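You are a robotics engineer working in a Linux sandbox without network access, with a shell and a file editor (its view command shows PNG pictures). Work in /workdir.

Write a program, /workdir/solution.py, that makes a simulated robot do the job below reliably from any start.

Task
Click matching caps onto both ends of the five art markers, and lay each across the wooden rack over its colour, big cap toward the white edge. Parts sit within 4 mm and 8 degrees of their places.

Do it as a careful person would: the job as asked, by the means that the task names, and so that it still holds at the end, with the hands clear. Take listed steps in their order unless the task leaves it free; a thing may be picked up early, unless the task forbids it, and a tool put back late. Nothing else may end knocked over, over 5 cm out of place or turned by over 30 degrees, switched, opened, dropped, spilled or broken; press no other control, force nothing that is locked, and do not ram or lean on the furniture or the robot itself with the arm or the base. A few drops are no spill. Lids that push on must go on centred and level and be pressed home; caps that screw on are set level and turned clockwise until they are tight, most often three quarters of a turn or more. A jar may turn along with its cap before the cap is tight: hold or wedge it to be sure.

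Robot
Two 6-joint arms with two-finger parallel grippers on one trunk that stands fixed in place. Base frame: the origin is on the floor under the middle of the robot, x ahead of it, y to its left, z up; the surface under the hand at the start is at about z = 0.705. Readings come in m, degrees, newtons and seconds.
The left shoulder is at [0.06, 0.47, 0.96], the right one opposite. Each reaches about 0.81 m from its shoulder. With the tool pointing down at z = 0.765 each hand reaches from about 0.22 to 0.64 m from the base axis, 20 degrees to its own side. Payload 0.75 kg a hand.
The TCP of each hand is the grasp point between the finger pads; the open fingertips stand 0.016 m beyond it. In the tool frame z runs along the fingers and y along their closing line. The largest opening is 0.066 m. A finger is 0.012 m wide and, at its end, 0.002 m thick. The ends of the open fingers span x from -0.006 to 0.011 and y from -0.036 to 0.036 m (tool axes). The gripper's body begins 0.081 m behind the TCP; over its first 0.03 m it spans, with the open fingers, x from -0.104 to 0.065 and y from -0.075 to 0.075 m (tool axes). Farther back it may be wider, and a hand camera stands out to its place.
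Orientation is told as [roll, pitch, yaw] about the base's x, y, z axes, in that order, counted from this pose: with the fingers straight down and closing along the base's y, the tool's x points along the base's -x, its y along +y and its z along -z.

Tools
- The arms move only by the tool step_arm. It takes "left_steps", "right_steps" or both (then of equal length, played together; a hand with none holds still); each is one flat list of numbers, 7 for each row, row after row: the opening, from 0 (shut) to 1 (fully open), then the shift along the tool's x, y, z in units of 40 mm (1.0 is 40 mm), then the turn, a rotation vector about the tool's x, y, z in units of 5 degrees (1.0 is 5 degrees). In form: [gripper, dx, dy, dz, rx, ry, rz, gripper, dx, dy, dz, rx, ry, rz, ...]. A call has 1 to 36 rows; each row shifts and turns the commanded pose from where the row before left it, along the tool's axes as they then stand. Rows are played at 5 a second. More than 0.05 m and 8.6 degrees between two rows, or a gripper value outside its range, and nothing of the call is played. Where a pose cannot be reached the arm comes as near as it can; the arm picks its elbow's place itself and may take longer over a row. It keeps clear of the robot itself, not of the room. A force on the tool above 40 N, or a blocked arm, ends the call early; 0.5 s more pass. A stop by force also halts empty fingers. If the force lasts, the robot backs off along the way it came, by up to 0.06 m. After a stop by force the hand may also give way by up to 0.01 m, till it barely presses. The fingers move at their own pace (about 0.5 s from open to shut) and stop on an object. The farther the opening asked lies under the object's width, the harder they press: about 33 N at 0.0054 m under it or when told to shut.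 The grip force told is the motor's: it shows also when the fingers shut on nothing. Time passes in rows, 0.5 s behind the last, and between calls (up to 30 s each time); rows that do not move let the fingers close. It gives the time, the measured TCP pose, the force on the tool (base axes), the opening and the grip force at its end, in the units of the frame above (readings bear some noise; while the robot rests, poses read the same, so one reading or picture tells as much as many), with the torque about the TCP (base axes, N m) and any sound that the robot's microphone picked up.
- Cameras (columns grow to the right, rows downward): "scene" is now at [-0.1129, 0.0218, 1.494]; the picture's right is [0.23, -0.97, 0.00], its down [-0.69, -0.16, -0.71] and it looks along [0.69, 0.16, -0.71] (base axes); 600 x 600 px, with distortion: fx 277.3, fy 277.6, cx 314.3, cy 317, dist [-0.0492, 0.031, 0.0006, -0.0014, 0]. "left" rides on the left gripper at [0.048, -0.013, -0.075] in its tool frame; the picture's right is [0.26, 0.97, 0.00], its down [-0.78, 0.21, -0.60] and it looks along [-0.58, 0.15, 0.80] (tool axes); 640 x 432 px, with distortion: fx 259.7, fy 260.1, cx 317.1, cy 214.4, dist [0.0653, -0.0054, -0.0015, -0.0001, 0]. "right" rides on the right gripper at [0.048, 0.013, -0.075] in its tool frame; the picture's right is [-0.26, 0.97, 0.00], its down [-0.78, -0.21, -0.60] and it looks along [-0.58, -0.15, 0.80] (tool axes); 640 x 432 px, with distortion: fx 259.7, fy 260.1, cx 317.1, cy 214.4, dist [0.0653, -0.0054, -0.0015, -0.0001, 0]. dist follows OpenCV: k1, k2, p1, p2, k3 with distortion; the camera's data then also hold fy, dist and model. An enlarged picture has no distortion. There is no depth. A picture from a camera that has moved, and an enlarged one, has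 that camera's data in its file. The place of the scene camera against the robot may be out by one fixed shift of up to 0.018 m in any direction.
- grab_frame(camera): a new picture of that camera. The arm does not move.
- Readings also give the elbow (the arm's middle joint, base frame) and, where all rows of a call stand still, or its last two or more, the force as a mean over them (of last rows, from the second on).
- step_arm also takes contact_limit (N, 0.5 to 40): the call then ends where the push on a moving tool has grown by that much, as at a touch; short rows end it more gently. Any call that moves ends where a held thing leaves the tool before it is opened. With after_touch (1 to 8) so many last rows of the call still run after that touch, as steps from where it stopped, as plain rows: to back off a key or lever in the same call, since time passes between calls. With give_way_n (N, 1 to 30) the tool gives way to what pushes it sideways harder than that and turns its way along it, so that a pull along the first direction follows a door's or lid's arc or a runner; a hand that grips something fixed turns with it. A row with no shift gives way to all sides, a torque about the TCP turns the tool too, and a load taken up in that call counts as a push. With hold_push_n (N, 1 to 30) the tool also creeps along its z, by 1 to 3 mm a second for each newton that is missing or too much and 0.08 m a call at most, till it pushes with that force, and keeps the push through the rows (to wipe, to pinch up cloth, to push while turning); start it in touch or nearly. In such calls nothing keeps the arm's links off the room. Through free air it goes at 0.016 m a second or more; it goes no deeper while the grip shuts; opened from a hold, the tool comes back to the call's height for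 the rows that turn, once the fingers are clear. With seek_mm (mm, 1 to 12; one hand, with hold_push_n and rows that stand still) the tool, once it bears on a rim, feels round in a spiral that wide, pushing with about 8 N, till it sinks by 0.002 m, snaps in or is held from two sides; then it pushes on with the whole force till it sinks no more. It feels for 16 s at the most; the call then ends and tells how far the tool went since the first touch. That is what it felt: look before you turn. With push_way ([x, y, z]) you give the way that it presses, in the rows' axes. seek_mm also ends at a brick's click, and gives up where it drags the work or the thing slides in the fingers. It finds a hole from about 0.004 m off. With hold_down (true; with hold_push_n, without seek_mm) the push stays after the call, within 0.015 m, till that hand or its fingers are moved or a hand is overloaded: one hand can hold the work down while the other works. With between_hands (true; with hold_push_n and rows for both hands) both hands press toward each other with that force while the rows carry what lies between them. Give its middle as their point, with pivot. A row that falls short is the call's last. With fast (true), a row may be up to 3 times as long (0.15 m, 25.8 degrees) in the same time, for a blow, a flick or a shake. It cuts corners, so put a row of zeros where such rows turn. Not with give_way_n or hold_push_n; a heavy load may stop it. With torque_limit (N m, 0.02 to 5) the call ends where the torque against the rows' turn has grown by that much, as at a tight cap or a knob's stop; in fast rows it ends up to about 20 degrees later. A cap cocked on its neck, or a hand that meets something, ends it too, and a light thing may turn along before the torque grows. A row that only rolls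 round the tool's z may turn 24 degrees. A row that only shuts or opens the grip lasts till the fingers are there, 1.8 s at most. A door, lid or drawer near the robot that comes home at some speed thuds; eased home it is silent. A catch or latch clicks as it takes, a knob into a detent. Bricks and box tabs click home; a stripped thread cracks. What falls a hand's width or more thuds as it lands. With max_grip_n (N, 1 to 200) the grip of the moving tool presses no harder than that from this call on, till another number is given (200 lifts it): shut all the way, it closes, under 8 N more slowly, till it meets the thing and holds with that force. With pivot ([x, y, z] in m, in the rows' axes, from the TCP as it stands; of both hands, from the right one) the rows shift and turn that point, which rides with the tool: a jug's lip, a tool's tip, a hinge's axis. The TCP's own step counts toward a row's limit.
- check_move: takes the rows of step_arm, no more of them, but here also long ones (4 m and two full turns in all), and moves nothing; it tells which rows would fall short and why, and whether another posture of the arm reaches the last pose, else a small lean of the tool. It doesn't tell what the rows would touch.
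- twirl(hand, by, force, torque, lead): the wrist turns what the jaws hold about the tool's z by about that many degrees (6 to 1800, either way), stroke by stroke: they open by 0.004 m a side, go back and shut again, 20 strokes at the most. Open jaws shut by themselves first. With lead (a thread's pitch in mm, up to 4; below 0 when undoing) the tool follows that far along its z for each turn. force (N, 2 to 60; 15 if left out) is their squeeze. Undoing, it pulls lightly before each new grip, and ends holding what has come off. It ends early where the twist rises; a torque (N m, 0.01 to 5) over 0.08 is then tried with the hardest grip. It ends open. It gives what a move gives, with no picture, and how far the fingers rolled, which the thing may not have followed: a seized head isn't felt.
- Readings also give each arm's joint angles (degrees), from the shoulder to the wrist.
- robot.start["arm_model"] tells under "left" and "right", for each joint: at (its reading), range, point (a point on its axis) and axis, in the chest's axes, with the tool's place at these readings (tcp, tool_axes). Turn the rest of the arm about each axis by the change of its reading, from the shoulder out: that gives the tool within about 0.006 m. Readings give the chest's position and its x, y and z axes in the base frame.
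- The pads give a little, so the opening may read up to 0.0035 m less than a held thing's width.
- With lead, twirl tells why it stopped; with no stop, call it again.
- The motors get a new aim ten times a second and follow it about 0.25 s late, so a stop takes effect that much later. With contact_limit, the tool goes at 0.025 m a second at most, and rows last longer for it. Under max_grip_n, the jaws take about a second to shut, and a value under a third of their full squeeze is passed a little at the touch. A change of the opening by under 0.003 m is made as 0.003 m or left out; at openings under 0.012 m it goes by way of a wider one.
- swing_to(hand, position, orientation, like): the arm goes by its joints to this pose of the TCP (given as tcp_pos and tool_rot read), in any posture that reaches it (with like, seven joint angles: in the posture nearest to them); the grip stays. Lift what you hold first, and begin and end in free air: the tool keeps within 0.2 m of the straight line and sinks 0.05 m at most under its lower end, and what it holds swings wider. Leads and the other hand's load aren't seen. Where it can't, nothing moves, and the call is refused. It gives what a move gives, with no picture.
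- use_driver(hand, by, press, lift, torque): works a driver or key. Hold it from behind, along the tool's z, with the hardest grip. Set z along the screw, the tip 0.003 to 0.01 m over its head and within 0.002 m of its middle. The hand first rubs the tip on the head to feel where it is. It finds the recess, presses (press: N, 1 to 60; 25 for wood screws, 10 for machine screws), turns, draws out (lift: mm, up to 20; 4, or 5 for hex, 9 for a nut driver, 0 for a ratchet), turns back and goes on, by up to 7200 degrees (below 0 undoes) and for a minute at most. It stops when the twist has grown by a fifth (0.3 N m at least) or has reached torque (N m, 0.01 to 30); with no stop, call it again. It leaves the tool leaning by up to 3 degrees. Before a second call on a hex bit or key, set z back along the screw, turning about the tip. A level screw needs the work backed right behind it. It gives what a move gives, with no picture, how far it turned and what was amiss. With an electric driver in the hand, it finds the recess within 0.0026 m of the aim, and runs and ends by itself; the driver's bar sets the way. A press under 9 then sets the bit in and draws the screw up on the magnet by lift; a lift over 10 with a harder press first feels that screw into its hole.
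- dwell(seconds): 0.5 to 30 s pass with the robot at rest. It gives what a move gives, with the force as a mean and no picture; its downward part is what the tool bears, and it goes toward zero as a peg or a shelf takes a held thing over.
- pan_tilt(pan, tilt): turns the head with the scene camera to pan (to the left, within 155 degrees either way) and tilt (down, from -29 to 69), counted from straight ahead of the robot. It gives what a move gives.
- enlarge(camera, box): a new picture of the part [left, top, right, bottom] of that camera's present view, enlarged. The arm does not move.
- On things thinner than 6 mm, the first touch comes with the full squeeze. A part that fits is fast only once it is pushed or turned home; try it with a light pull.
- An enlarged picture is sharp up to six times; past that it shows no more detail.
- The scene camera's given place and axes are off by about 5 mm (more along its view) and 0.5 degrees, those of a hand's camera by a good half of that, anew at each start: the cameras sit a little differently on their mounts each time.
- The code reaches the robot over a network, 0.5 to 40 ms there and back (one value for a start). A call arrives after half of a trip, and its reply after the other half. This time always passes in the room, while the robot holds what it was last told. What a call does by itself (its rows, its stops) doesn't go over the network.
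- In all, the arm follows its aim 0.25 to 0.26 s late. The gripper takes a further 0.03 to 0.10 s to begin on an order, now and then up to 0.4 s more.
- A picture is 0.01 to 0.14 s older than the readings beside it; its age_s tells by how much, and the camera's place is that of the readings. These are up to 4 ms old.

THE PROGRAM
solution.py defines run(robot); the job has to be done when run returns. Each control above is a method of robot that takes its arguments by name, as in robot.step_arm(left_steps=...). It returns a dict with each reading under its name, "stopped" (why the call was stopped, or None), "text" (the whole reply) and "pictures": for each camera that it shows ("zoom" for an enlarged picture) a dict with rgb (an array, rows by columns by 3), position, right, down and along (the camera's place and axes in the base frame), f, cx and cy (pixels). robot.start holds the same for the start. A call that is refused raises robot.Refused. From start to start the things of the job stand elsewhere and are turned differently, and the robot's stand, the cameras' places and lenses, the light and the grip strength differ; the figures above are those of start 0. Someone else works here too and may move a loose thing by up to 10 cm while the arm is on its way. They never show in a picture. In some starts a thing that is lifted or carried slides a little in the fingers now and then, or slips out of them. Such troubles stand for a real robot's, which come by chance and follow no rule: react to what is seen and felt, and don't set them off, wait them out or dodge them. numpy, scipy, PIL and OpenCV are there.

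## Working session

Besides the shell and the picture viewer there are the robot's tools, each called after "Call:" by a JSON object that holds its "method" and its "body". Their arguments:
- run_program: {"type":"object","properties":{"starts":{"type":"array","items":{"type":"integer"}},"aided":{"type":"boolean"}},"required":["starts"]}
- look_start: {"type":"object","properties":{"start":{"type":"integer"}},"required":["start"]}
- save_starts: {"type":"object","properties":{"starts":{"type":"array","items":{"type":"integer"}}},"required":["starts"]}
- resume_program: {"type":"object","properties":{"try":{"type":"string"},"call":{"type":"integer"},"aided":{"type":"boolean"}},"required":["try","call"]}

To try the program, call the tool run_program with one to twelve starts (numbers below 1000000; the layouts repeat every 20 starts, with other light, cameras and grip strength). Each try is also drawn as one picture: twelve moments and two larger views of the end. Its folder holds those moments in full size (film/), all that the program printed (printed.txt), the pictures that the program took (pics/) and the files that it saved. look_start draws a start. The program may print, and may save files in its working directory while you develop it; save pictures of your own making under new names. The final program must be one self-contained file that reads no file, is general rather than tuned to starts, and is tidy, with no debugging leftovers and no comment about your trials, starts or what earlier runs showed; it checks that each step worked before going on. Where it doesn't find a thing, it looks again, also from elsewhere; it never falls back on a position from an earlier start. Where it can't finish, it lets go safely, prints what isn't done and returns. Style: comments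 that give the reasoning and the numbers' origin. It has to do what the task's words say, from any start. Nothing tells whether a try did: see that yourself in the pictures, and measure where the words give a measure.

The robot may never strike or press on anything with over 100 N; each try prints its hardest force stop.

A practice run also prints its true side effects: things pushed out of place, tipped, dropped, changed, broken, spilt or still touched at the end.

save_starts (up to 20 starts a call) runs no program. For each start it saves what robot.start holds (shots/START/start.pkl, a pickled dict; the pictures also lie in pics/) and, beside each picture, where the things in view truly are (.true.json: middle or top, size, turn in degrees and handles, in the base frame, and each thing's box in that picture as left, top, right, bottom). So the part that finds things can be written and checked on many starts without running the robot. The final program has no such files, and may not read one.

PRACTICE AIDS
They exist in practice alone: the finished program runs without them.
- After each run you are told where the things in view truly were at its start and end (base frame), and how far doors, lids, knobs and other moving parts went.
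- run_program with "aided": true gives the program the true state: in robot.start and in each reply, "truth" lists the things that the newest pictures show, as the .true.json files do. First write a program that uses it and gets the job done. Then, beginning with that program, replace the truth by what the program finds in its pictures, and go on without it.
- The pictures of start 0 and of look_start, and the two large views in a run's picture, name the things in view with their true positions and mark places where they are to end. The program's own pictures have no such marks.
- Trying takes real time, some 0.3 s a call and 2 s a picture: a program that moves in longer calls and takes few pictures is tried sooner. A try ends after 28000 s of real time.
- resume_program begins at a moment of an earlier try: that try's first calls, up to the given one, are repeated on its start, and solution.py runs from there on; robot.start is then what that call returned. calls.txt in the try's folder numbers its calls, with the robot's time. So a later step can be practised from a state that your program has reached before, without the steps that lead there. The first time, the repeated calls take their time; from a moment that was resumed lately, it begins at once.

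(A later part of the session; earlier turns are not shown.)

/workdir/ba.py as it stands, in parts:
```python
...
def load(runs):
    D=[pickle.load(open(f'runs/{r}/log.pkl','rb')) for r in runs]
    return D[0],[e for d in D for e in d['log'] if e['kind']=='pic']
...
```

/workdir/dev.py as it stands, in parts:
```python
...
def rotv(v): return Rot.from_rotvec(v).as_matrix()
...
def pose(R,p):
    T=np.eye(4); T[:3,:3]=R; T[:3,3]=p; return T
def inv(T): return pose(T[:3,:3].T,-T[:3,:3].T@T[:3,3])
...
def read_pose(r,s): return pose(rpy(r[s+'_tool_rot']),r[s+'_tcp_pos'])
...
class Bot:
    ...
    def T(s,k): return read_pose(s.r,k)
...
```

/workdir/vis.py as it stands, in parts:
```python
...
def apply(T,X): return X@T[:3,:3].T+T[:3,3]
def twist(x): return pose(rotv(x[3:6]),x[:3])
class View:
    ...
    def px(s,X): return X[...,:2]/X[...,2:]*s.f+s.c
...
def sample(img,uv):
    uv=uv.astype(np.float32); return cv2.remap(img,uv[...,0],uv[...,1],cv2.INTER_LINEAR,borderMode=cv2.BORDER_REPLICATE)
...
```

View /workdir/start0/pics/000_scene.png

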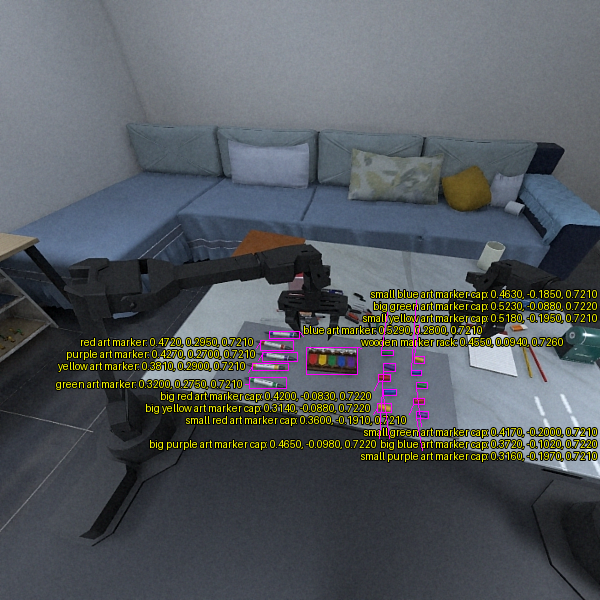

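```bash
cd /workdir; ls runs runs/006_start0 runs/006_start0/pics | head -100; cat mont.py; cat shots/0/pics/*scene.true.json | head -c 2500; ls shots/0 shots/0/pics
```

```text
runs:
002_start1
003_start0
004_start0
005_start0
005_start4
005_start7
006_start0
007_start0
008_start0

runs/006_start0:
calls.txt
film
film.png
log.pkl
pics
printed.txt
solution.py

runs/006_start0/pics:
000_left.json
000_left.png
000_right.json
000_right.png
000_scene.json
000_scene.png
003_zoom.json
003_zoom.png
006_zoom.json
006_zoom.png
008_zoom.json
008_zoom.png
010_zoom.json
010_zoom.png
014_zoom.json
014_zoom.png
016_zoom.json
016_zoom.png
018_zoom.json
018_zoom.png
020_zoom.json
020_zoom.png
025_left.json
025_left.png
026_zoom.json
026_zoom.png
031_left.json
031_left.png
032_zoom.json
032_zoom.png
037_left.json
037_left.png
038_zoom.json
038_zoom.png
043_left.json
043_left.png
044_zoom.json
044_zoom.png
048_left.json
048_left.png
049_zoom.json
049_zoom.png
051_left.json
051_left.png
052_zoom.json
052_zoom.png
055_left.json
055_left.png
056_zoom.json
056_zoom.png
058_left.json
058_left.png
059_zoom.json
059_zoom.png
064_right.json
064_right.png
065_zoom.json
065_zoom.png
070_right.json
070_right.png
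071_zoom.json
071_zoom.png
077_right.json
077_right.png
078_zoom.json
078_zoom.png
083_right.json
083_right.png
084_zoom.json
084_zoom.png
089_right.json
089_right.png
090_zoom.json
090_zoom.png
096_zoom.json
096_zoom.png
100_zoom.json
100_zoom.png
import sys,cv2,numpy as np
# mont.py out cols scale files...
out=sys.argv[1]; cols=int(sys.argv[2]); sc=float(sys.argv[3]); fs=sys.argv[4:]
ims=[]
for f in fs:
    im=cv2.imread(f); im=cv2.resize(im,None,fx=sc,fy=sc,interpolation=cv2.INTER_AREA if sc<1 else cv2.INTER_CUBIC)
    cv2.putText(im,f.split('/')[-1][:-4],(3,14),0,0.5,(0,255,255),1); ims.append(im)
h=max(i.shape[0] for i in ims); w=max(i.shape[1] for i in ims)
rows=(len(ims)+cols-1)//cols
M=np.zeros((rows*h,cols*w,3),np.uint8)
for k,i in enumerate(ims): M[k//cols*h:k//cols*h+i.shape[0],k%cols*w:k%cols*w+i.shape[1]]=i
cv2.imwrite(out,M)
{"time_s": 0.0, "things": [{"name": "wooden marker rack", "centre": [0.455, 0.094, 0.726], "size": [0.094, 0.168, 0.023], "yaw": 7.0, "tilt": 0, "foot_top_z": [0.714, 0.737], "box": [306, 347, 357, 374]}, {"name": "red art marker", "centre": [0.472, 0.295, 0.721], "size": [0.015, 0.015, 0.12], "yaw": 92.0, "tilt": 90, "foot_top_z": [0.714, 0.729], "box": [260, 340, 293, 350]}, {"name": "yellow art marker", "centre": [0.381, 0.29, 0.721], "size": [0.015, 0.015, 0.12], "yaw": 101.0, "tilt": 90, "foot_top_z": [0.714, 0.729], "box": [252, 363, 288, 370]}, {"name": "green art marker", "centre": [0.32, 0.275, 0.721], "size": [0.015, 0.015, 0.12], "yaw": 93.0, "tilt": 90, "foot_top_z": [0.714, 0.729], "box": [249, 377, 286, 388]}, {"name": "blue art marker", "centre": [0.529, 0.28, 0.721], "size": [0.015, 0.015, 0.12], "yaw": 99.0, "tilt": 90, "foot_top_z": [0.714, 0.729], "box": [269, 331, 299, 338]}, {"name": "purple art marker", "centre": [0.427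, 0.27, 0.721], "size": [0.015, 0.015, 0.12], "yaw": 97.0, "tilt": 90, "foot_top_z": [0.714, 0.729], "box": [262, 352, 297, 361]}, {"name": "big red art marker cap", "centre": [0.42, -0.083, 0.722], "size": [0.016, 0.016, 0.036], "yaw": 101.0, "tilt": 90, "foot_top_z": [0.714, 0.73], "box": [378, 374, 390, 381]}, {"name": "small red art marker cap", "centre": [0.36, -0.191, 0.721], "size": [0.014, 0.014, 0.03], "yaw": 105.0, "tilt": 90, "foot_top_z": [0.714, 0.728], "box": [413, 398, 424, 404]}, {"name": "big yellow art marker cap", "centre": [0.314, -0.088, 0.722], "size": [0.016, 0.016, 0.036], "yaw": 90.0, "tilt": 90, "foot_top_z": [0.714, 0.73], "box": [377, 403, 391, 412]}, {"name": "small yellow art marker cap", "centre": [0.518, -0.195, 0.721], "size": [0.014, 0.014, 0.03], "yaw": 82.0, "tilt": 90, "foot_top_z": [0.714, 0.728], "box": [414, 356, 424, 363]}, {"name": "big green art marker cap", "centre": [0.523, -0.088, 0.722], "size": [0.016, 0.016, 0.036], "yaw": 105.0, "tilt": 90, "foot_top_z": [0.714, 0.73], "box": [381, 350, 393, 355]}, {"name": "small green art marker cap", "centre": [0.417, -0.2, 0.721], "size": [0.014, 0.014, 0.03], "yaw": 86.0, "tilt": 90, "foot_top_z": [0.714, 0.728], "box": [416, 382, 427, 388]}, {"name": "big blue art marker cap", "centre": [0.372, -0.102, 0.722], "size": [0.016, 0.016, 0.036], "yaw": 111.0, "tilt": 90, "foot_top_z": [0.714, 0.73], "box": [383, 389, 396, 395]}, {"name": "small blue art marker cap", "centre": [0.463, -0.185, 0.721], "size": [0.014, 0.014, 0.03], "yaw": shots/0:
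pics
start.pkl

shots/0/pics:
000_left.json
000_left.png
000_left.true.json
000_right.json
000_right.png
000_right.true.json
000_scene.json
000_scene.png
000_scene.true.json
```

```bash
cd /workdir; P=runs/006_start0/pics; python3 mont.py m.png 3 0.8 $P/025_left.png $P/048_left.png $P/049_zoom.png $P/055_left.png $P/056_zoom.png $P/059_zoom.png $P/070_right.png $P/089_right.png $P/090_zoom.png; cat runs/006_start0/solution.py
```

```text
import sys; sys.path.insert(0,'/workdir')
from dev import *
def run(robot):
    b=Bot(robot); rng=np.random.default_rng(0)
    tr={t['name']:t for t in robot.start['truth']}
    rk=np.array(tr['wooden marker rack']['centre']); mk=np.array(tr['yellow art marker']['centre']); cp=np.array(tr['big red art marker cap']['centre'])
    b.go(pose(down(0),[0.3,0.5,0.95]),pose(down(0),[0.35,-0.5,0.95]))
    for side in('left','right'):
        g='gl' if side=='left' else 'gr'
        for op in (1,0.45,0.22,0):
            b.go(**{g:op},still=3); b.snap(side,[180,80,460,270])
        b.go(**{g:1.0},still=2)
    # close views of a marker from above
    for yaw,tilt,off in [(0,35,(-0.06,0.01,0.03)),(0,25,(-0.06,0.01,0.045)),(90,30,(0,0.06,0.04)),(-90,30,(0,-0.05,0.04))]:
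        b.go(left=pose(down(yaw,tilt),mk+off+[0,0,0.06])); b.go(left=pose(down(yaw,tilt),mk+off+[0,0,0.015]),still=2); b.snap('left'); b.snap('left',[160,0,480,216]); b.go(left=pose(down(yaw,tilt),mk+off+[0,0,0.06]))
    for yaw,tilt,off in [(0,20,(0,0,0.08)),(90,20,(0,0,0.08)),(-90,20,(0,0,0.08)),(0,-10,(-0.05,0,0.05))]:
        b.go(left=pose(down(yaw,tilt),rk+off),still=2); b.snap('left'); b.snap('left',[160,0,480,216])
    b.go(pose(down(0),[0.3,0.5,0.95]))
    for yaw,tilt,off in [(0,30,(0.0,-0.05,0.04)),(-90,25,(0,-0.05,0.04)),(90,25,(0,-0.05,0.04)),(-90,0,(0,-0.05,0.04)),(90,0,(0,-0.05,0.04))]:
        b.go(right=pose(down(yaw,tilt),cp+off+[0,0,0.06])); b.go(right=pose(down(yaw,tilt),cp+off+[0,0,0.015]),still=2); b.snap('right'); b.snap('right',[160,0,480,216]); b.go(right=pose(down(yaw,tilt),cp+off+[0,0,0.06]))
    # the gripper from the side
    b.r=robot.pan_tilt(pan=0,tilt=40)
    for R in (rpy([0,0,0])@rotv([0,0,0]),):
        pass
    al=np.array([0.35,0,0.95])-np.array([-0.11,0,1.5]); al/=np.linalg.norm(al)
    z=np.array([0,1.,0])
    for y in (al,np.cross(al,z)):
        R=np.c_[np.cross(y,z),y,z]
        b.go(right=pose(down(0),[0.35,-0.1,0.95]))
        b.go(right=pose(R if R[0,0]<0 else R@np.diag([-1,-1,1]),[0.35,0.,0.95]),gr=0.22,still=2); b.snap('scene',[280,290,420,430])
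    b.save()
```

View /workdir/m.png

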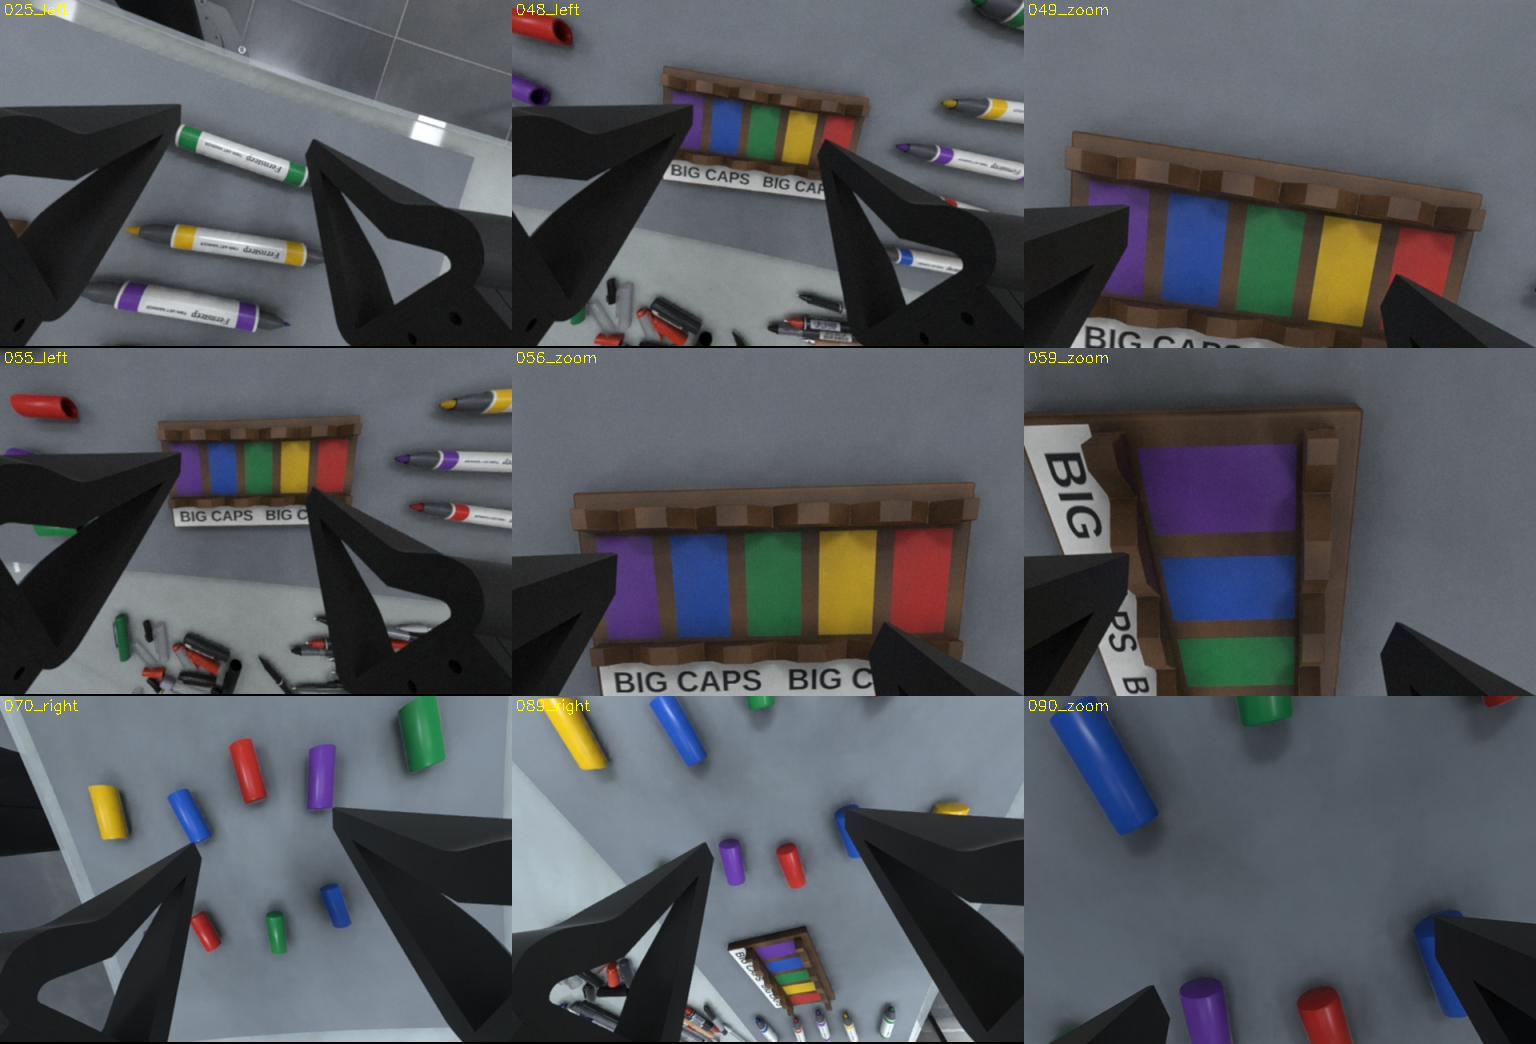

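```bash
cd /workdir; P=runs/006_start0/pics; python3 mont.py m.png 4 0.62 $P/003_zoom.png $P/006_zoom.png $P/008_zoom.png $P/010_zoom.png $P/014_zoom.png $P/016_zoom.png $P/018_zoom.png $P/020_zoom.png; python3 - <<'E'
from dev import *
D=pickle.load(open('runs/006_start0/log.pkl','rb'))
s=D['start']; np.set_printoptions(precision=4,suppress=True,linewidth=200)
for k in('left','right'):
    m=s['arm_model'][k]; print(k,m['range'],m['at']); print(np.array(m['point']),np.array(m['axis']))
    p=s['pictures'][k]; T=pose(np.c_[p['right'],p['down'],p['along']],p['position']); print(inv(read_pose(s,k))@T)
for e in [e for e in D['log'] if e['kind']=='pic'][:8]:
    k=e['cam']; p=e['pic']; T=pose(np.c_[p['right'],p['down'],p['along']],p['position']); print(k,e['r'][k+'_gripper_width'],p['f'],(inv(read_pose(e['r'],k))@T)[:3,3], e['r'][k+'_tcp_pos'],e['r'][k+'_tool_rot'],e['r'][k+'_joint angles'])
E
```

```text
left [[-175.0, 175.0], [-104.0, 70.0], [0.0, 0.0], [2.0, 178.0], [-175.0, 175.0], [-105.0, 126.0], [-175.0, 175.0]] [51.67, 16.26, 0.0, 81.78, 0.06, 82.69, 51.54]
[[ 0.06    0.47   -0.048 ]
 [ 0.06    0.47    0.    ]
 [ 0.06    0.47    0.    ]
 [ 0.1475  0.3593  0.2713]
 [ 0.2704  0.2039  0.2434]
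 [ 0.3318  0.1262  0.2294]
 [ 0.3309  0.1272  0.1246]] [[ 0.      0.     -1.    ]
 [ 0.7844  0.6202  0.    ]
 [ 0.      0.      0.    ]
 [ 0.7844  0.6202  0.    ]
 [-0.6141  0.7767  0.1399]
 [ 0.7843  0.6203 -0.0011]
 [ 0.0087 -0.0093  0.9999]]
[[ 0.257  -0.7747 -0.5777  0.0469]
 [ 0.9664  0.2055  0.1544 -0.0126]
 [-0.0009 -0.598   0.8016 -0.0746]
 [ 0.      0.      0.      1.    ]]
right [[-175.0, 175.0], [-104.0, 70.0], [0.0, 0.0], [2.0, 178.0], [-175.0, 175.0], [-105.0, 126.0], [-175.0, 175.0]] [28.8, 18.0, 0.0, 87.04, -0.11, 75.55, 28.69]
[[ 0.06   -0.47   -0.0481]
 [ 0.06   -0.47    0.    ]
 [ 0.06   -0.47    0.    ]
 [ 0.1909 -0.3981  0.2669]
 [ 0.3601 -0.305   0.215 ]
 [ 0.4448 -0.2585  0.1891]
 [ 0.4439 -0.2592  0.0843]] [[ 0.      0.      1.    ]
 [-0.4817  0.8763  0.    ]
 [ 0.      0.      0.    ]
 [-0.4817  0.8763  0.    ]
 [ 0.8463  0.4652 -0.2595]
 [-0.4822  0.8761 -0.0019]
 [-0.0082 -0.0066 -0.9999]]
[[-0.2557 -0.7759 -0.5768  0.0485]
 [ 0.9667 -0.2057 -0.1519  0.0132]
 [-0.0008 -0.5965  0.8026 -0.0748]
 [ 0.      0.      0.      1.    ]]
left 0.066 604.0 [ 0.0467 -0.0128 -0.0747] [0.2993, 0.4978, 0.9495] [-0.9, 0.4, -0.1] [-7.3, -17.7, 0.0, 130.2, 0.9, 68.1, -7.8]
left 0.0299 604.0 [ 0.0469 -0.0125 -0.0743] [0.2991, 0.498, 0.9494] [-1.1, 0.4, -0.1] [-7.5, -17.7, 0.0, 130.2, 1.1, 68.1, -8.1]
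left 0.015 604.0 [ 0.0469 -0.0125 -0.0744] [0.2989, 0.4981, 0.9492] [-1.1, 0.4, -0.1] [-7.5, -17.7, 0.0, 130.2, 1.1, 68.1, -8.1]
left 0.0 604.0 [ 0.0469 -0.0125 -0.0745] [0.2988, 0.4983, 0.9492] [-1.0, 0.4, -0.1] [-7.5, -17.7, 0.0, 130.3, 1.0, 68.1, -8.1]
right 0.066 604.0 [ 0.0482  0.0129 -0.0751] [0.3489, -0.4992, 0.9461] [0.7, 0.9, 0.0] [-6.2, -7.7, 0.0, 121.2, 0.7, 67.5, -6.5]
right 0.0299 604.0 [ 0.0486  0.0131 -0.0747] [0.3499, -0.4994, 0.9462] [0.8, 0.6, 0.0] [-6.3, -7.8, 0.0, 121.2, 0.8, 67.2, -6.6]
right 0.015 604.0 [ 0.0486  0.013  -0.0747] [0.3497, -0.4993, 0.9462] [0.8, 0.6, 0.0] [-6.3, -7.8, 0.0, 121.3, 0.8, 67.2, -6.6]
right 0.0 604.0 [ 0.0486  0.0131 -0.0747] [0.3495, -0.4993, 0.9462] [0.8, 0.6, 0.0] [-6.3, -7.8, 0.0, 121.3, 0.8, 67.2, -6.6]
```

View /workdir/m.png

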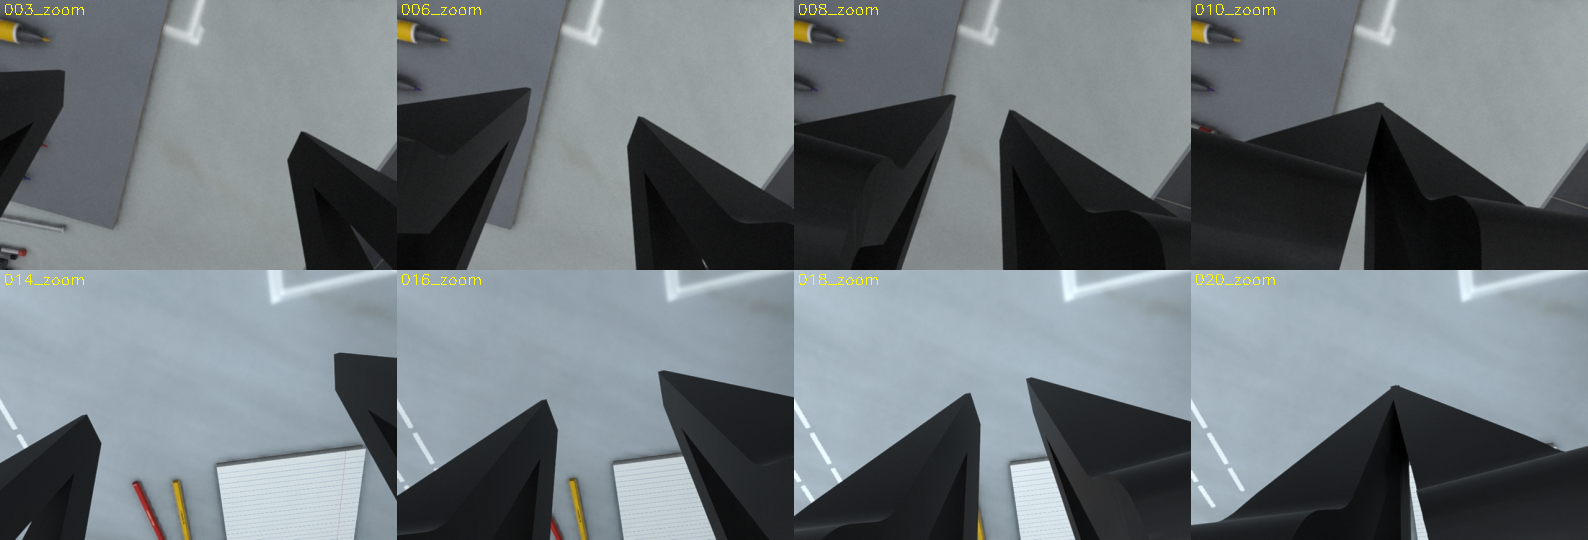

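```bash
cd /workdir; cat > fing.py <<'E'
from vis import *
from scipy.optimize import least_squares
np.set_printoptions(precision=2,suppress=True,linewidth=200)
def segs(p,w):
    xa,xb,t,xc,yc,xd,yd,zz=p; out=[]
    for s in(1,-1):
        A=np.array([xa,s*(w/2),16]);B=np.array([xb,s*w/2,16]);A2=np.array([xa,s*(w/2+t),16+zz])
        C=np.array([xc,s*(w/2+yc),-4]);Dd=np.array([xd,s*(w/2+yd),-4])
        out+=[(A,B,[0,s,0]),(B,C,[0,s,0]),(A2,Dd,[-1,0,0])]
    return out
def edges(p,w):
    o=[]
    for A,B,inw in segs(p,w):
        P=A+(B-A)*np.linspace(0.12,0.88,14)[:,None]
        o.append(np.c_[P/1000,np.tile((B-A)/np.linalg.norm(B-A),(14,1)),np.tile(inw,(14,1))])
    return np.vstack(o)
def search(v,T,E,reach):
    X=apply(T,E[:,:3]); p=v.px(X); t=v.px(X+E[:,3:6]@T[:3,:3].T*1e-4)-p; t/=np.linalg.norm(t,axis=1,keepdims=True)
    n=np.c_[-t[:,1],t[:,0]]; n*=np.sign(np.sum(n*(v.px(X+E[:,6:9]@T[:3,:3].T*1e-4)-p),1))[:,None]
    d=np.arange(-reach-3,reach+3.01,0.5); L=sample(v.luma,p[:,None]+d[None,:,None]*n[:,None]); G=gaussian_filter1d(-L,1.5,axis=1,order=1)
    i=np.clip(np.argmax(G,1),5,len(d)-6); r=np.arange(len(p)); a,b,c=G[r,i-1],G[r,i],G[r,i+1]; off=d[i]+0.25*(a-c)/np.minimum(a-2*b+c,-1e-6)
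    return p+off[:,None]*n,n,(L[r,i+5]<0.35)&(L[r,i-5]>0.5)
D=pickle.load(open('runs/006_start0/log.pkl','rb')); P=[e for e in D['log'] if e['kind']=='pic'][:8]; P=[e for e in P if e['r'][e['cam']+'_gripper_width']>0.01]
V=[View(e['pic']) for e in P]; C={k:inv(read_pose(D['start'],k))@View(D['start']['pictures'][k]).T for k in('left','right')}
def Ts(x): return [inv(C[e['cam']])@twist(np.r_[x[8:11] if e['cam']=='left' else x[11:14],np.radians(x[14:17] if e['cam']=='left' else x[17:20])]*np.r_[[1e-3]*3,1,1,1]) for e in P]
W=[e['r'][e['cam']+'_gripper_width']*1000 for e in P]
x=np.r_[7.75,-2.75,2,-10,2,14,9,0,np.zeros(12)]
for reach in(25,15,8,4,3):
    F=[search(v,T,edges(x[:8],w),reach) for v,T,w in zip(V,Ts(x),W)]
    res=lambda x:np.r_[np.concatenate([(np.sum((v.px(apply(T,edges(x[:8],w)[:,:3]))-f[0])*f[1],1))[f[2]] for v,T,w,f in zip(V,Ts(x),W,F)]),(x[0]+x[1]-5)*10,x[8:14]/10,x[14:20]/0.3,x[7],(x[2]-2)]
    s=least_squares(res,x,loss='cauchy',f_scale=reach/5); x=s.x; print(reach,x,np.median(np.abs(s.fun)),len(s.fun))
# all saved starts
for st in range(20):
    S=pickle.load(open(f'shots/{st}/start.pkl','rb')); o=[]
    for k in('left','right'):
        v=View(S['pictures'][k]); Cc=inv(read_pose(S,k))@v.T; E=edges(x[:8],S[k+'_gripper_width']*1000); y=np.zeros(6)
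        Tf=lambda y:inv(Cc)@twist(np.r_[y[:3]/1000,np.radians(y[3:])])
        for reach in(12,6,3,2):
            f=search(v,Tf(y),E,reach); s=least_squares(lambda y:np.r_[np.sum((v.px(apply(Tf(y),E[:,:3]))-f[0])*f[1],1)[f[2]],y[:3]/10,y[3:]/0.3],y,loss='cauchy',f_scale=reach/5); y=s.x
        o.append(f'{k} given {Cc[:3,3]*1000} shift {y[:3]} {y[3:]} n{f[2].sum()} {np.median(np.abs(s.fun)):.2f}')
    print(st,*o)
E
python3 fing.py
```

```text
25 [ 11.    -6.     7.28 -12.22   1.68   7.5   13.37 -21.66   2.16  -3.42   4.96   3.18   4.92  -1.5   -0.73   0.03   0.33   0.18   0.05  -0.46] 0.4450464287322109 358
15 [ 11.54  -6.54   2.01 -12.91   1.72  -0.36  27.12 -20.38   2.73  -3.32   5.2    3.23   4.52  -1.05  -0.34   0.09   0.22  -0.19  -0.13  -0.48] 0.33914561372002255 405
8 [   7.93   -2.93    2.34  -12.84    1.97 -198.8   474.12   -5.3     1.17   -3.27    5.11    1.73    4.47   -0.9    -0.08   -7.3     0.25   -0.43   -8.21   -0.47] 0.27942333626978244 381
4 [   8.75   -3.75    2.    -10.64    1.9  -245.12  514.22   -0.     -0.04   -3.29    5.11    0.37    4.57   -0.93   -0.1    -0.04    0.01   -0.27    0.03    0.02] 0.11230159202163287 300
3 [   8.68   -3.68    2.    -10.57    1.9  -359.24  736.89    0.     -0.13   -3.3     5.02    0.29    4.58   -1.05   -0.1    -0.02    0.02   -0.26    0.04    0.02] 0.10209261697205954 282
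0 left given [ 46.93 -12.63 -74.61] shift [-0.06 -3.38  4.84] [-0.05  0.    0.06] n43 0.06 right given [ 48.5   13.16 -74.76] shift [ 0.44  4.58 -1.17] [-0.07  0.01  0.1 ] n52 0.06
1 left given [ 48.73 -11.97 -74.63] shift [ 2.62 -5.32  1.59] [ 0.03  0.01 -0.37] n49 0.10 right given [ 48.43  12.36 -74.67] shift [ 2.25 -0.94 -0.77] [ 0.07  0.01 -0.09] n52 0.06
2 left given [ 49.35 -12.32 -74.71] shift [3.76 2.38 2.11] [ 0.01  0.01 -0.02] n44 0.07 right given [ 48.3  12.5 -75. ] shift [ 5.77  0.38 -2.59] [ 0.06  0.01 -0.16] n50 0.05
3 left given [ 49.1  -13.46 -74.38] shift [ 2.27 -0.64  4.2 ] [-0.05  0.01  0.06] n52 0.06 right given [ 47.72  12.62 -74.84] shift [3.01 0.76 0.7 ] [ 0.01  0.01 -0.01] n29 0.05
4 left given [ 47.39 -13.7  -74.32] shift [-1.28 -0.15 -1.97] [-0.03  0.02  0.05] n52 0.08 right given [ 48.03  13.13 -74.7 ] shift [-1.9   0.21  3.89] [-0.02  0.01  0.2 ] n51 0.08
5 left given [ 49.22 -13.71 -74.42] shift [5.28 0.78 1.29] [-0.01  0.02  0.01] n34 0.07 right given [ 47.99  12.69 -74.59] shift [1.93 1.7  0.5 ] [-0.04  0.01  0.04] n52 0.07
6 left given [ 48.73 -11.7  -74.8 ] shift [1.82 5.33 3.46] [ 0.01  0.01 -0.  ] n30 0.09 right given [ 48.33  12.26 -74.87] shift [2.85 0.69 2.48] [-0.04  0.01  0.41] n52 0.07
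7 left given [ 47.2  -13.13 -74.39] shift [-0.72 -0.4  -0.92] [ 0.04  0.02 -0.05] n52 0.09 right given [ 48.6  13.1 -74.6] shift [-0.74  0.15  2.51] [-0.04  0.01  0.15] n52 0.05
8 left given [ 48.89 -13.68 -74.43] shift [ 6.79 -1.88 -4.78] [-0.02  0.02  0.04] n45 0.09 right given [ 47.67  12.72 -74.56] shift [-1.98 -3.33  4.14] [-0.05  0.    0.16] n52 0.05
9 left given [ 47.27 -13.18 -74.51] shift [2.1  0.07 1.54] [ 0.03 -0.   -0.06] n48 0.05 right given [ 48.13  13.2  -75.03] shift [ 4.51  0.3  -2.34] [ 0.08  0.02 -0.16] n52 0.05
10 left given [ 49.43 -12.15 -74.25] shift [ 3.02 -2.45  1.04] [0.   0.02 0.  ] n52 0.07 right given [ 48.05  12.49 -75.06] shift [-0.78 -0.1   3.65] [-0.05  0.01  0.05] n52 0.05
11 left given [ 47.28 -11.69 -74.86] shift [ 1.16  3.79 -2.99] [-0.02  0.01  0.01] n34 0.06 right given [ 48.7   12.92 -75.11] shift [ 4.29  0.72 -0.06] [-0.06  0.01  0.07] n49 0.06
12 left given [ 48.74 -13.6  -74.78] shift [1.07 0.16 2.25] [ 0.02  0.   -0.05] n51 0.06 right given [ 47.99  12.78 -74.84] shift [ 2.07  0.45 -5.08] [-0.    0.01 -0.  ] n53 0.05
13 left given [ 47.08 -12.08 -74.  ] shift [-1.32  1.97 -1.62] [-0.06  0.03  0.07] n48 0.11 right given [ 48.79  13.02 -74.79] shift [ 4.82  1.97 -0.12] [-0.02  0.01  0.03] n52 0.08
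14 left given [ 48.8  -13.77 -74.64] shift [ 3.48 -2.46 -0.31] [-0.01  0.01  0.46] n41 0.06 right given [ 48.07  13.06 -74.74] shift [4.42 1.6  0.89] [-0.05  0.02  0.13] n52 0.07
15 left given [ 47.93 -11.5  -74.61] shift [-2.08  1.    6.29] [-0.    0.02  0.04] n48 0.10 right given [ 48.53  12.86 -74.87] shift [ 0.35 -0.43  2.29] [ 0.06  0.02 -0.03] n52 0.06
16 left given [ 48.55 -13.46 -74.57] shift [ 3.95  0.34 -1.83] [-0.    0.    0.01] n47 0.07 right given [ 47.95  13.07 -74.61] shift [-0.95 -3.   -0.59] [ 0.06 -0.   -0.04] n52 0.05
17 left given [ 47.23 -11.94 -74.76] shift [ 1.58  0.28 -0.37] [ 0.02  0.01 -0.03] n50 0.06 right given [ 48.63  12.78 -74.98] shift [0.84 1.17 3.93] [ 0.04  0.   -0.04] n52 0.05
18 left given [ 46.8  -13.43 -74.7 ] shift [-2.46 -2.06  2.19] [-0.02  0.    0.04] n40 0.06 right given [ 48.36  13.36 -74.59] shift [ 4.    0.88 -4.06] [-0.03  0.01  0.05] n52 0.05
19 left given [ 46.96 -13.54 -74.45] shift [-4.73  1.79  1.71] [-0.08  0.01  0.06] n52 0.10 right given [ 48.43  13.19 -74.95] shift [ 2.5  -0.9   0.85] [-0.06  0.01  0.43] n52 0.09
```

```bash
cd /workdir; python3 - <<'E'
import re
s=open('fing.py').read()
s=s.replace("x=np.r_[7.75,-2.75,2,-10,2,14,9,0,np.zeros(12)]","x=np.r_[8.7,-3.7,2,-10.6,1.9,14,9,0,-.13,-3.3,5,.29,4.58,-1.05,np.zeros(6)]")
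s=s.replace("(A2,Dd,[-1,0,0])","(A2,Dd,[-1,-s*.5,0])").replace("x[7],(x[2]-2)]","x[7]*10,(x[2]-2)*3,(x[5]-14)/3]").replace("for reach in(25,15,8,4,3):","for reach in(15,8,4,3):")
s=s.replace("# all saved starts","""ims=[]
for v,T,w,f in zip(V,Ts(x),W,F):
    im=v.raw[...,::-1].copy()
    for p in v.px(apply(T,edges(x[:8],w)[:,:3])): cv2.circle(im,tuple(np.round(p).astype(int)),1,(0,255,255),-1)
    ims.append(im)
cv2.imwrite('m.png',np.vstack([np.hstack(ims[:3]),np.hstack(ims[3:])])[::1,::1]); SH=[]""").replace("        o.append(","        SH.append(y); o.append(").replace("    print(st,*o)","print(np.mean(SH,0),np.std(SH,0))")
open('fing.py','w').write(s)
E
python3 fing.py
```

```text
Traceback (most recent call last):
  File "/workdir/fing.py", line 29, in <module>
    F=[search(v,T,edges(x[:8],w),reach) for v,T,w in zip(V,Ts(x),W)]
                  ~~~~~^^^^^^^^^
  File "/workdir/fing.py", line 15, in edges
    SH.append(y); o.append(np.c_[P/1000,np.tile((B-A)/np.linalg.norm(B-A),(14,1)),np.tile(inw,(14,1))])
    ^^
NameError: name 'SH' is not defined
```

View /workdir/m.png

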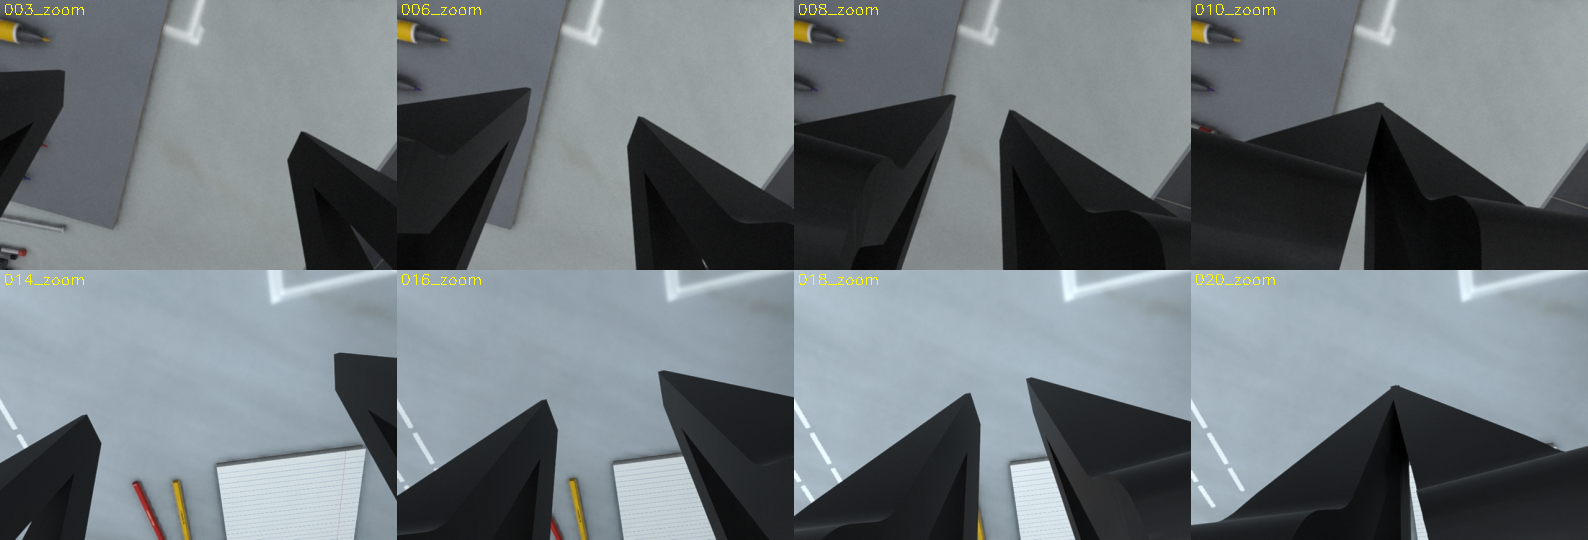

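```bash
cd /workdir; sed -i 's/SH.append(y); o.append(np.c_/o.append(np.c_/' fing.py; python3 fing.py
```

```text
15 [ 7.51 -2.51  2.05 -9.26  1.86 10.2  13.67  0.   -1.27 -3.29  5.07 -0.9   4.58 -1.04 -0.12 -0.08  0.15 -0.24  0.11 -0.02] 0.13776883852211563 365
8 [ 7.44 -2.43  1.96 -9.07  1.81 12.08  9.52 -0.   -1.35 -3.3   5.07 -0.94  4.59 -1.01 -0.16 -0.06  0.17 -0.19  0.08 -0.11] 0.13975146603327854 464
4 [ 7.44 -2.44  1.95 -9.1   1.82 11.69 10.31 -0.   -1.35 -3.31  5.06 -0.94  4.59 -1.01 -0.17 -0.06  0.15 -0.19  0.08 -0.08] 0.14497866549128088 465
3 [ 7.45 -2.44  1.95 -9.1   1.82 11.67 10.37 -0.   -1.35 -3.31  5.06 -0.94  4.59 -1.01 -0.17 -0.06  0.14 -0.19  0.08 -0.08] 0.13870137070505545 464
[ 0.36  0.14  0.69 -0.03  0.06  0.02] [2.56 2.06 2.64 0.13 0.08 0.14]
```

View /workdir/m.png

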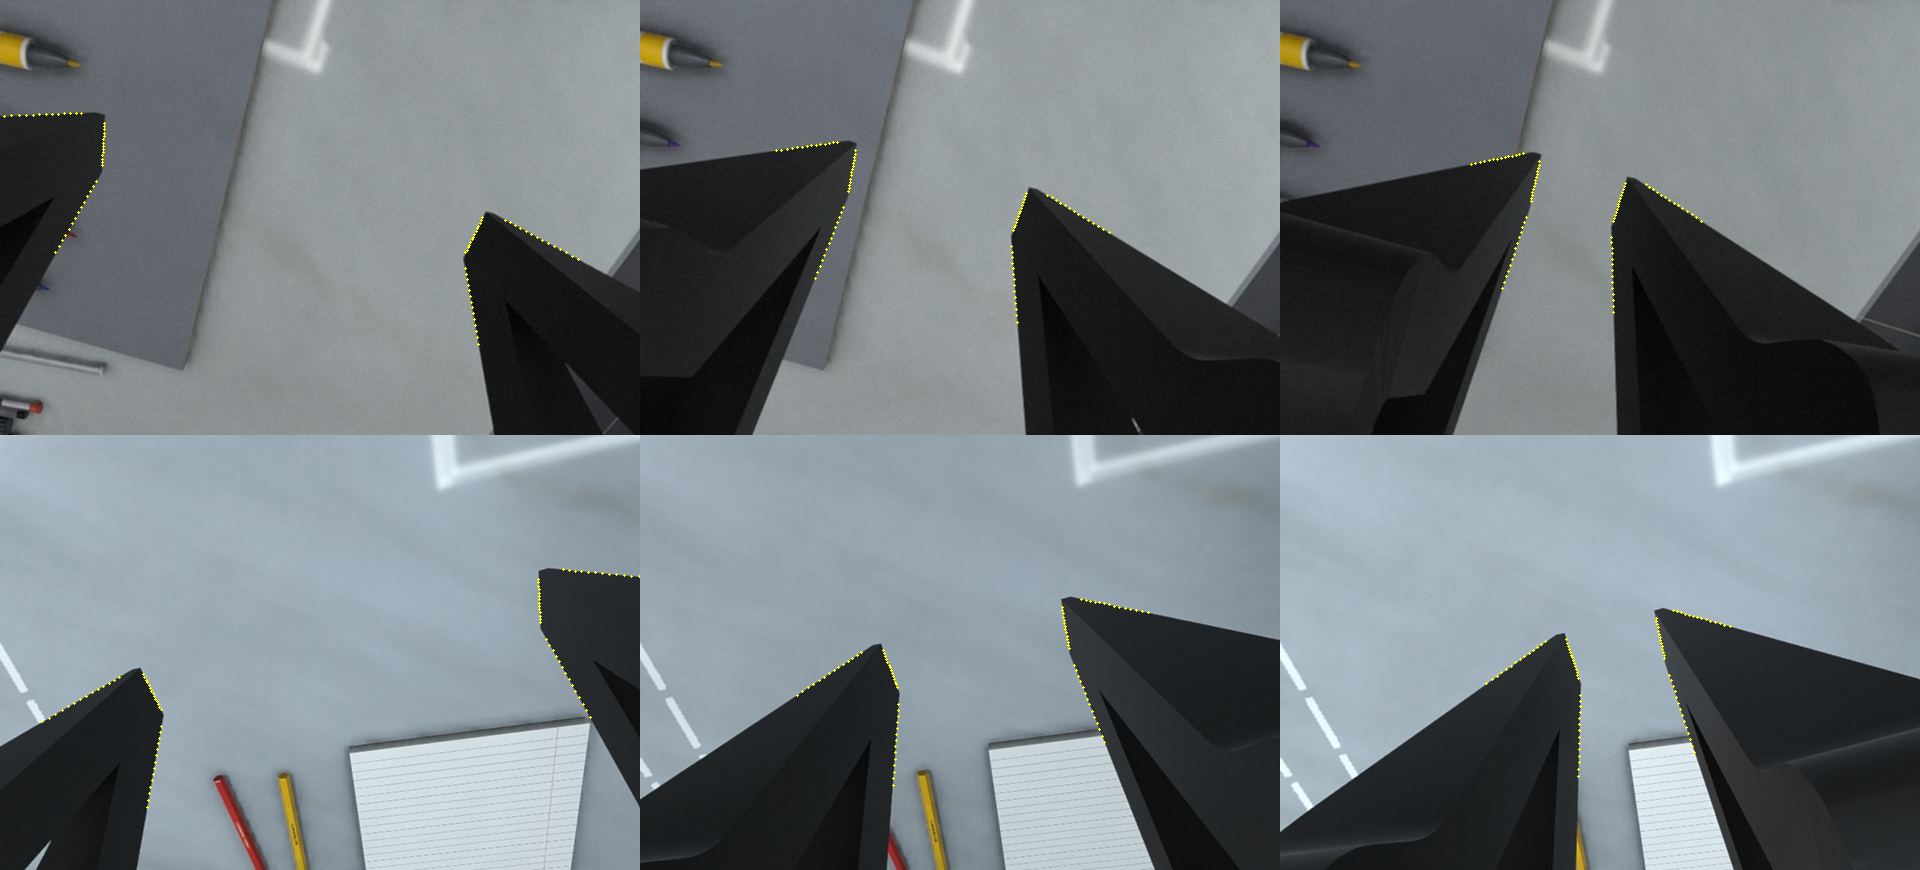

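```bash
cd /workdir; cat > reach.py <<'E'
from dev import *
import json
SLOT={'red':64,'yellow':32,'green':0,'blue':-32,'purple':-64}
def need(p,yaw,side,roll=0,lim=0.59):
    S=np.array([0.06,0.47 if side=='left' else -0.47,0.96]); a=np.array([np.cos(yaw),np.sin(yaw),0]); n=np.cross([0,0,1],a)
    for t in range(0,61,5):
        for s in(1,-1):
            for r in (roll,-roll):
                up=np.sin(np.radians(s*t))*a+np.cos(np.radians(t))*(np.cos(np.radians(r))*np.array([0,0,1])+np.sin(np.radians(r))*n)
                if np.linalg.norm(p+0.21*up-S)<lim: return s*t
    return 99
for st in range(20):
    th={t['name']:t for t in json.load(open(f'shots/{st}/pics/000_scene.true.json'))['things']}
    o=[]
    for kind,side in(('%s art marker','left'),('big %s art marker cap','right'),('small %s art marker cap','right')):
        L=[]
        for c in SLOT:
            t=th.get(kind%c)
            if t: 
                a=[need(np.array(t['centre']),np.radians(t['yaw']),side,r) for r in(0,15)]
                if a[0]: L.append(a)
        o.append(L)
    t=th['wooden marker rack']; y=np.radians(t['yaw']); R=rotv([0,0,y]); L=[]
    for c in SLOT:
        p=np.array(t['centre'])+R@[-0.007,SLOT[c]/1000,0.012]
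        L.append('/'.join(str(need(p,y,s,r)) for s in('left','right') for r in(0,20)))
    print(st,o,t['centre'][:2],t['yaw'],L)
E
python3 reach.py
```

```text
0 [[], [[-10, 0]], []] [0.455, 0.094] 7.0 ['0/0/99/99', '0/0/99/-40', '0/0/99/-20', '0/0/-35/-10', '-5/0/-20/0']
1 [[], [[99, 0]], []] [0.544, 0.035] 7.0 ['-5/0/99/99', '-15/0/99/-35', '-30/-5/-50/-25', '-55/-15/-35/-20', '99/-30/-25/-10']
2 [[], [[99, 0]], []] [0.545, 0.159] -4.0 ['0/0/99/99', '0/0/99/99', '0/0/99/99', '0/0/99/99', '-5/0/99/99']
3 [[], [[-25, -10], [-5, 0]], []] [0.33, 0.159] 23.0 ['0/0/99/99', '0/0/99/-30', '0/0/-45/-20', '0/0/-30/-10', '0/0/-20/-5']
4 [[], [[-35, 0]], []] [0.491, 0.025] 84.0 ['0/0/-10/0', '5/0/-15/-5', '20/0/-25/-10', '35/5/-35/-15', '99/15/-45/-25']
5 [[], [[-35, 0]], []] [0.564, 0.073] -74.0 ['-40/-20/99/99', '-25/-10/99/99', '-20/-5/99/99', '-10/0/99/99', '-5/0/99/25']
6 [[], [], []] [0.504, 0.038] 96.0 ['0/0/-15/0', '10/0/-25/-5', '15/0/-45/-15', '25/5/99/-25', '35/15/99/99']
7 [[], [[-15, 0]], []] [0.341, 0.086] -162.0 ['0/0/0/0', '0/0/10/0', '0/0/20/0', '0/0/30/5', '0/0/50/15']
8 [[], [], []] [0.523, 0.006] -41.0 ['-20/-20/99/99', '-20/-20/99/99', '-20/-20/99/99', '-20/-20/99/0', '-20/-20/99/0']
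9 [[], [], []] [0.527, 0.07] 78.0 ['0/0/-30/-20', '5/0/-40/-25', '20/0/-45/-30', '99/0/-60/-40', '99/15/99/-55']
10 [[[5, 0]], [], []] [0.407, 0.012] 0.0 ['0/0/-40/0', '0/0/-15/0', '0/0/0/0', '-5/0/0/0', '-20/0/0/0']
11 [[], [], []] [0.492, -0.04] 136.0 ['30/25/0/0', '30/25/0/0', '25/25/99/0', '25/25/99/0', '25/25/99/99']
12 [[], [], []] [0.498, 0.065] -125.0 ['99/0/35/35', '99/0/35/35', '99/0/35/35', '0/0/35/35', '0/0/35/35']
13 [[[10, 0]], [[-10, 0], [99, 99], [-20, -5]], [[-20, 0]]] [0.524, 0.059] -152.0 ['99/99/35/30', '99/0/35/30', '99/0/40/35', '5/0/50/40', '0/0/60/45']
14 [[], [], []] [0.513, 0.042] -14.0 ['0/0/99/99', '-5/0/99/99', '-10/0/99/-20', '-15/-5/99/-5', '-25/-10/-25/0']
15 [[[15, 0]], [[-5, 0], [99, -30], [-15, -5]], [[-20, 0]]] [0.459, 0.076] -1.0 ['0/0/99/99', '0/0/99/-40', '0/0/99/-15', '0/0/-35/-5', '-10/0/-15/0']
16 [[], [], []] [0.32, -0.049] 146.0 ['15/0/0/0', '5/0/0/0', '0/0/0/0', '0/0/0/0', '0/0/0/0']
17 [[[15, 0]], [], []] [0.569, -0.089] -21.0 ['-50/-40/99/-30', '-60/-45/99/-5', '99/-55/-30/0', '99/99/-10/0', '99/99/0/0']
18 [[], [[-30, 0]], []] [0.462, 0.139] 86.0 ['0/0/-35/-25', '0/0/-45/-30', '0/0/-55/-40', '0/0/99/-50', '0/0/99/99']
19 [[], [], []] [0.46, 0.03] 90.0 ['0/0/-5/0', '0/0/-10/0', '5/0/-20/-5', '15/0/-30/-10', '25/5/-40/-20']
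```

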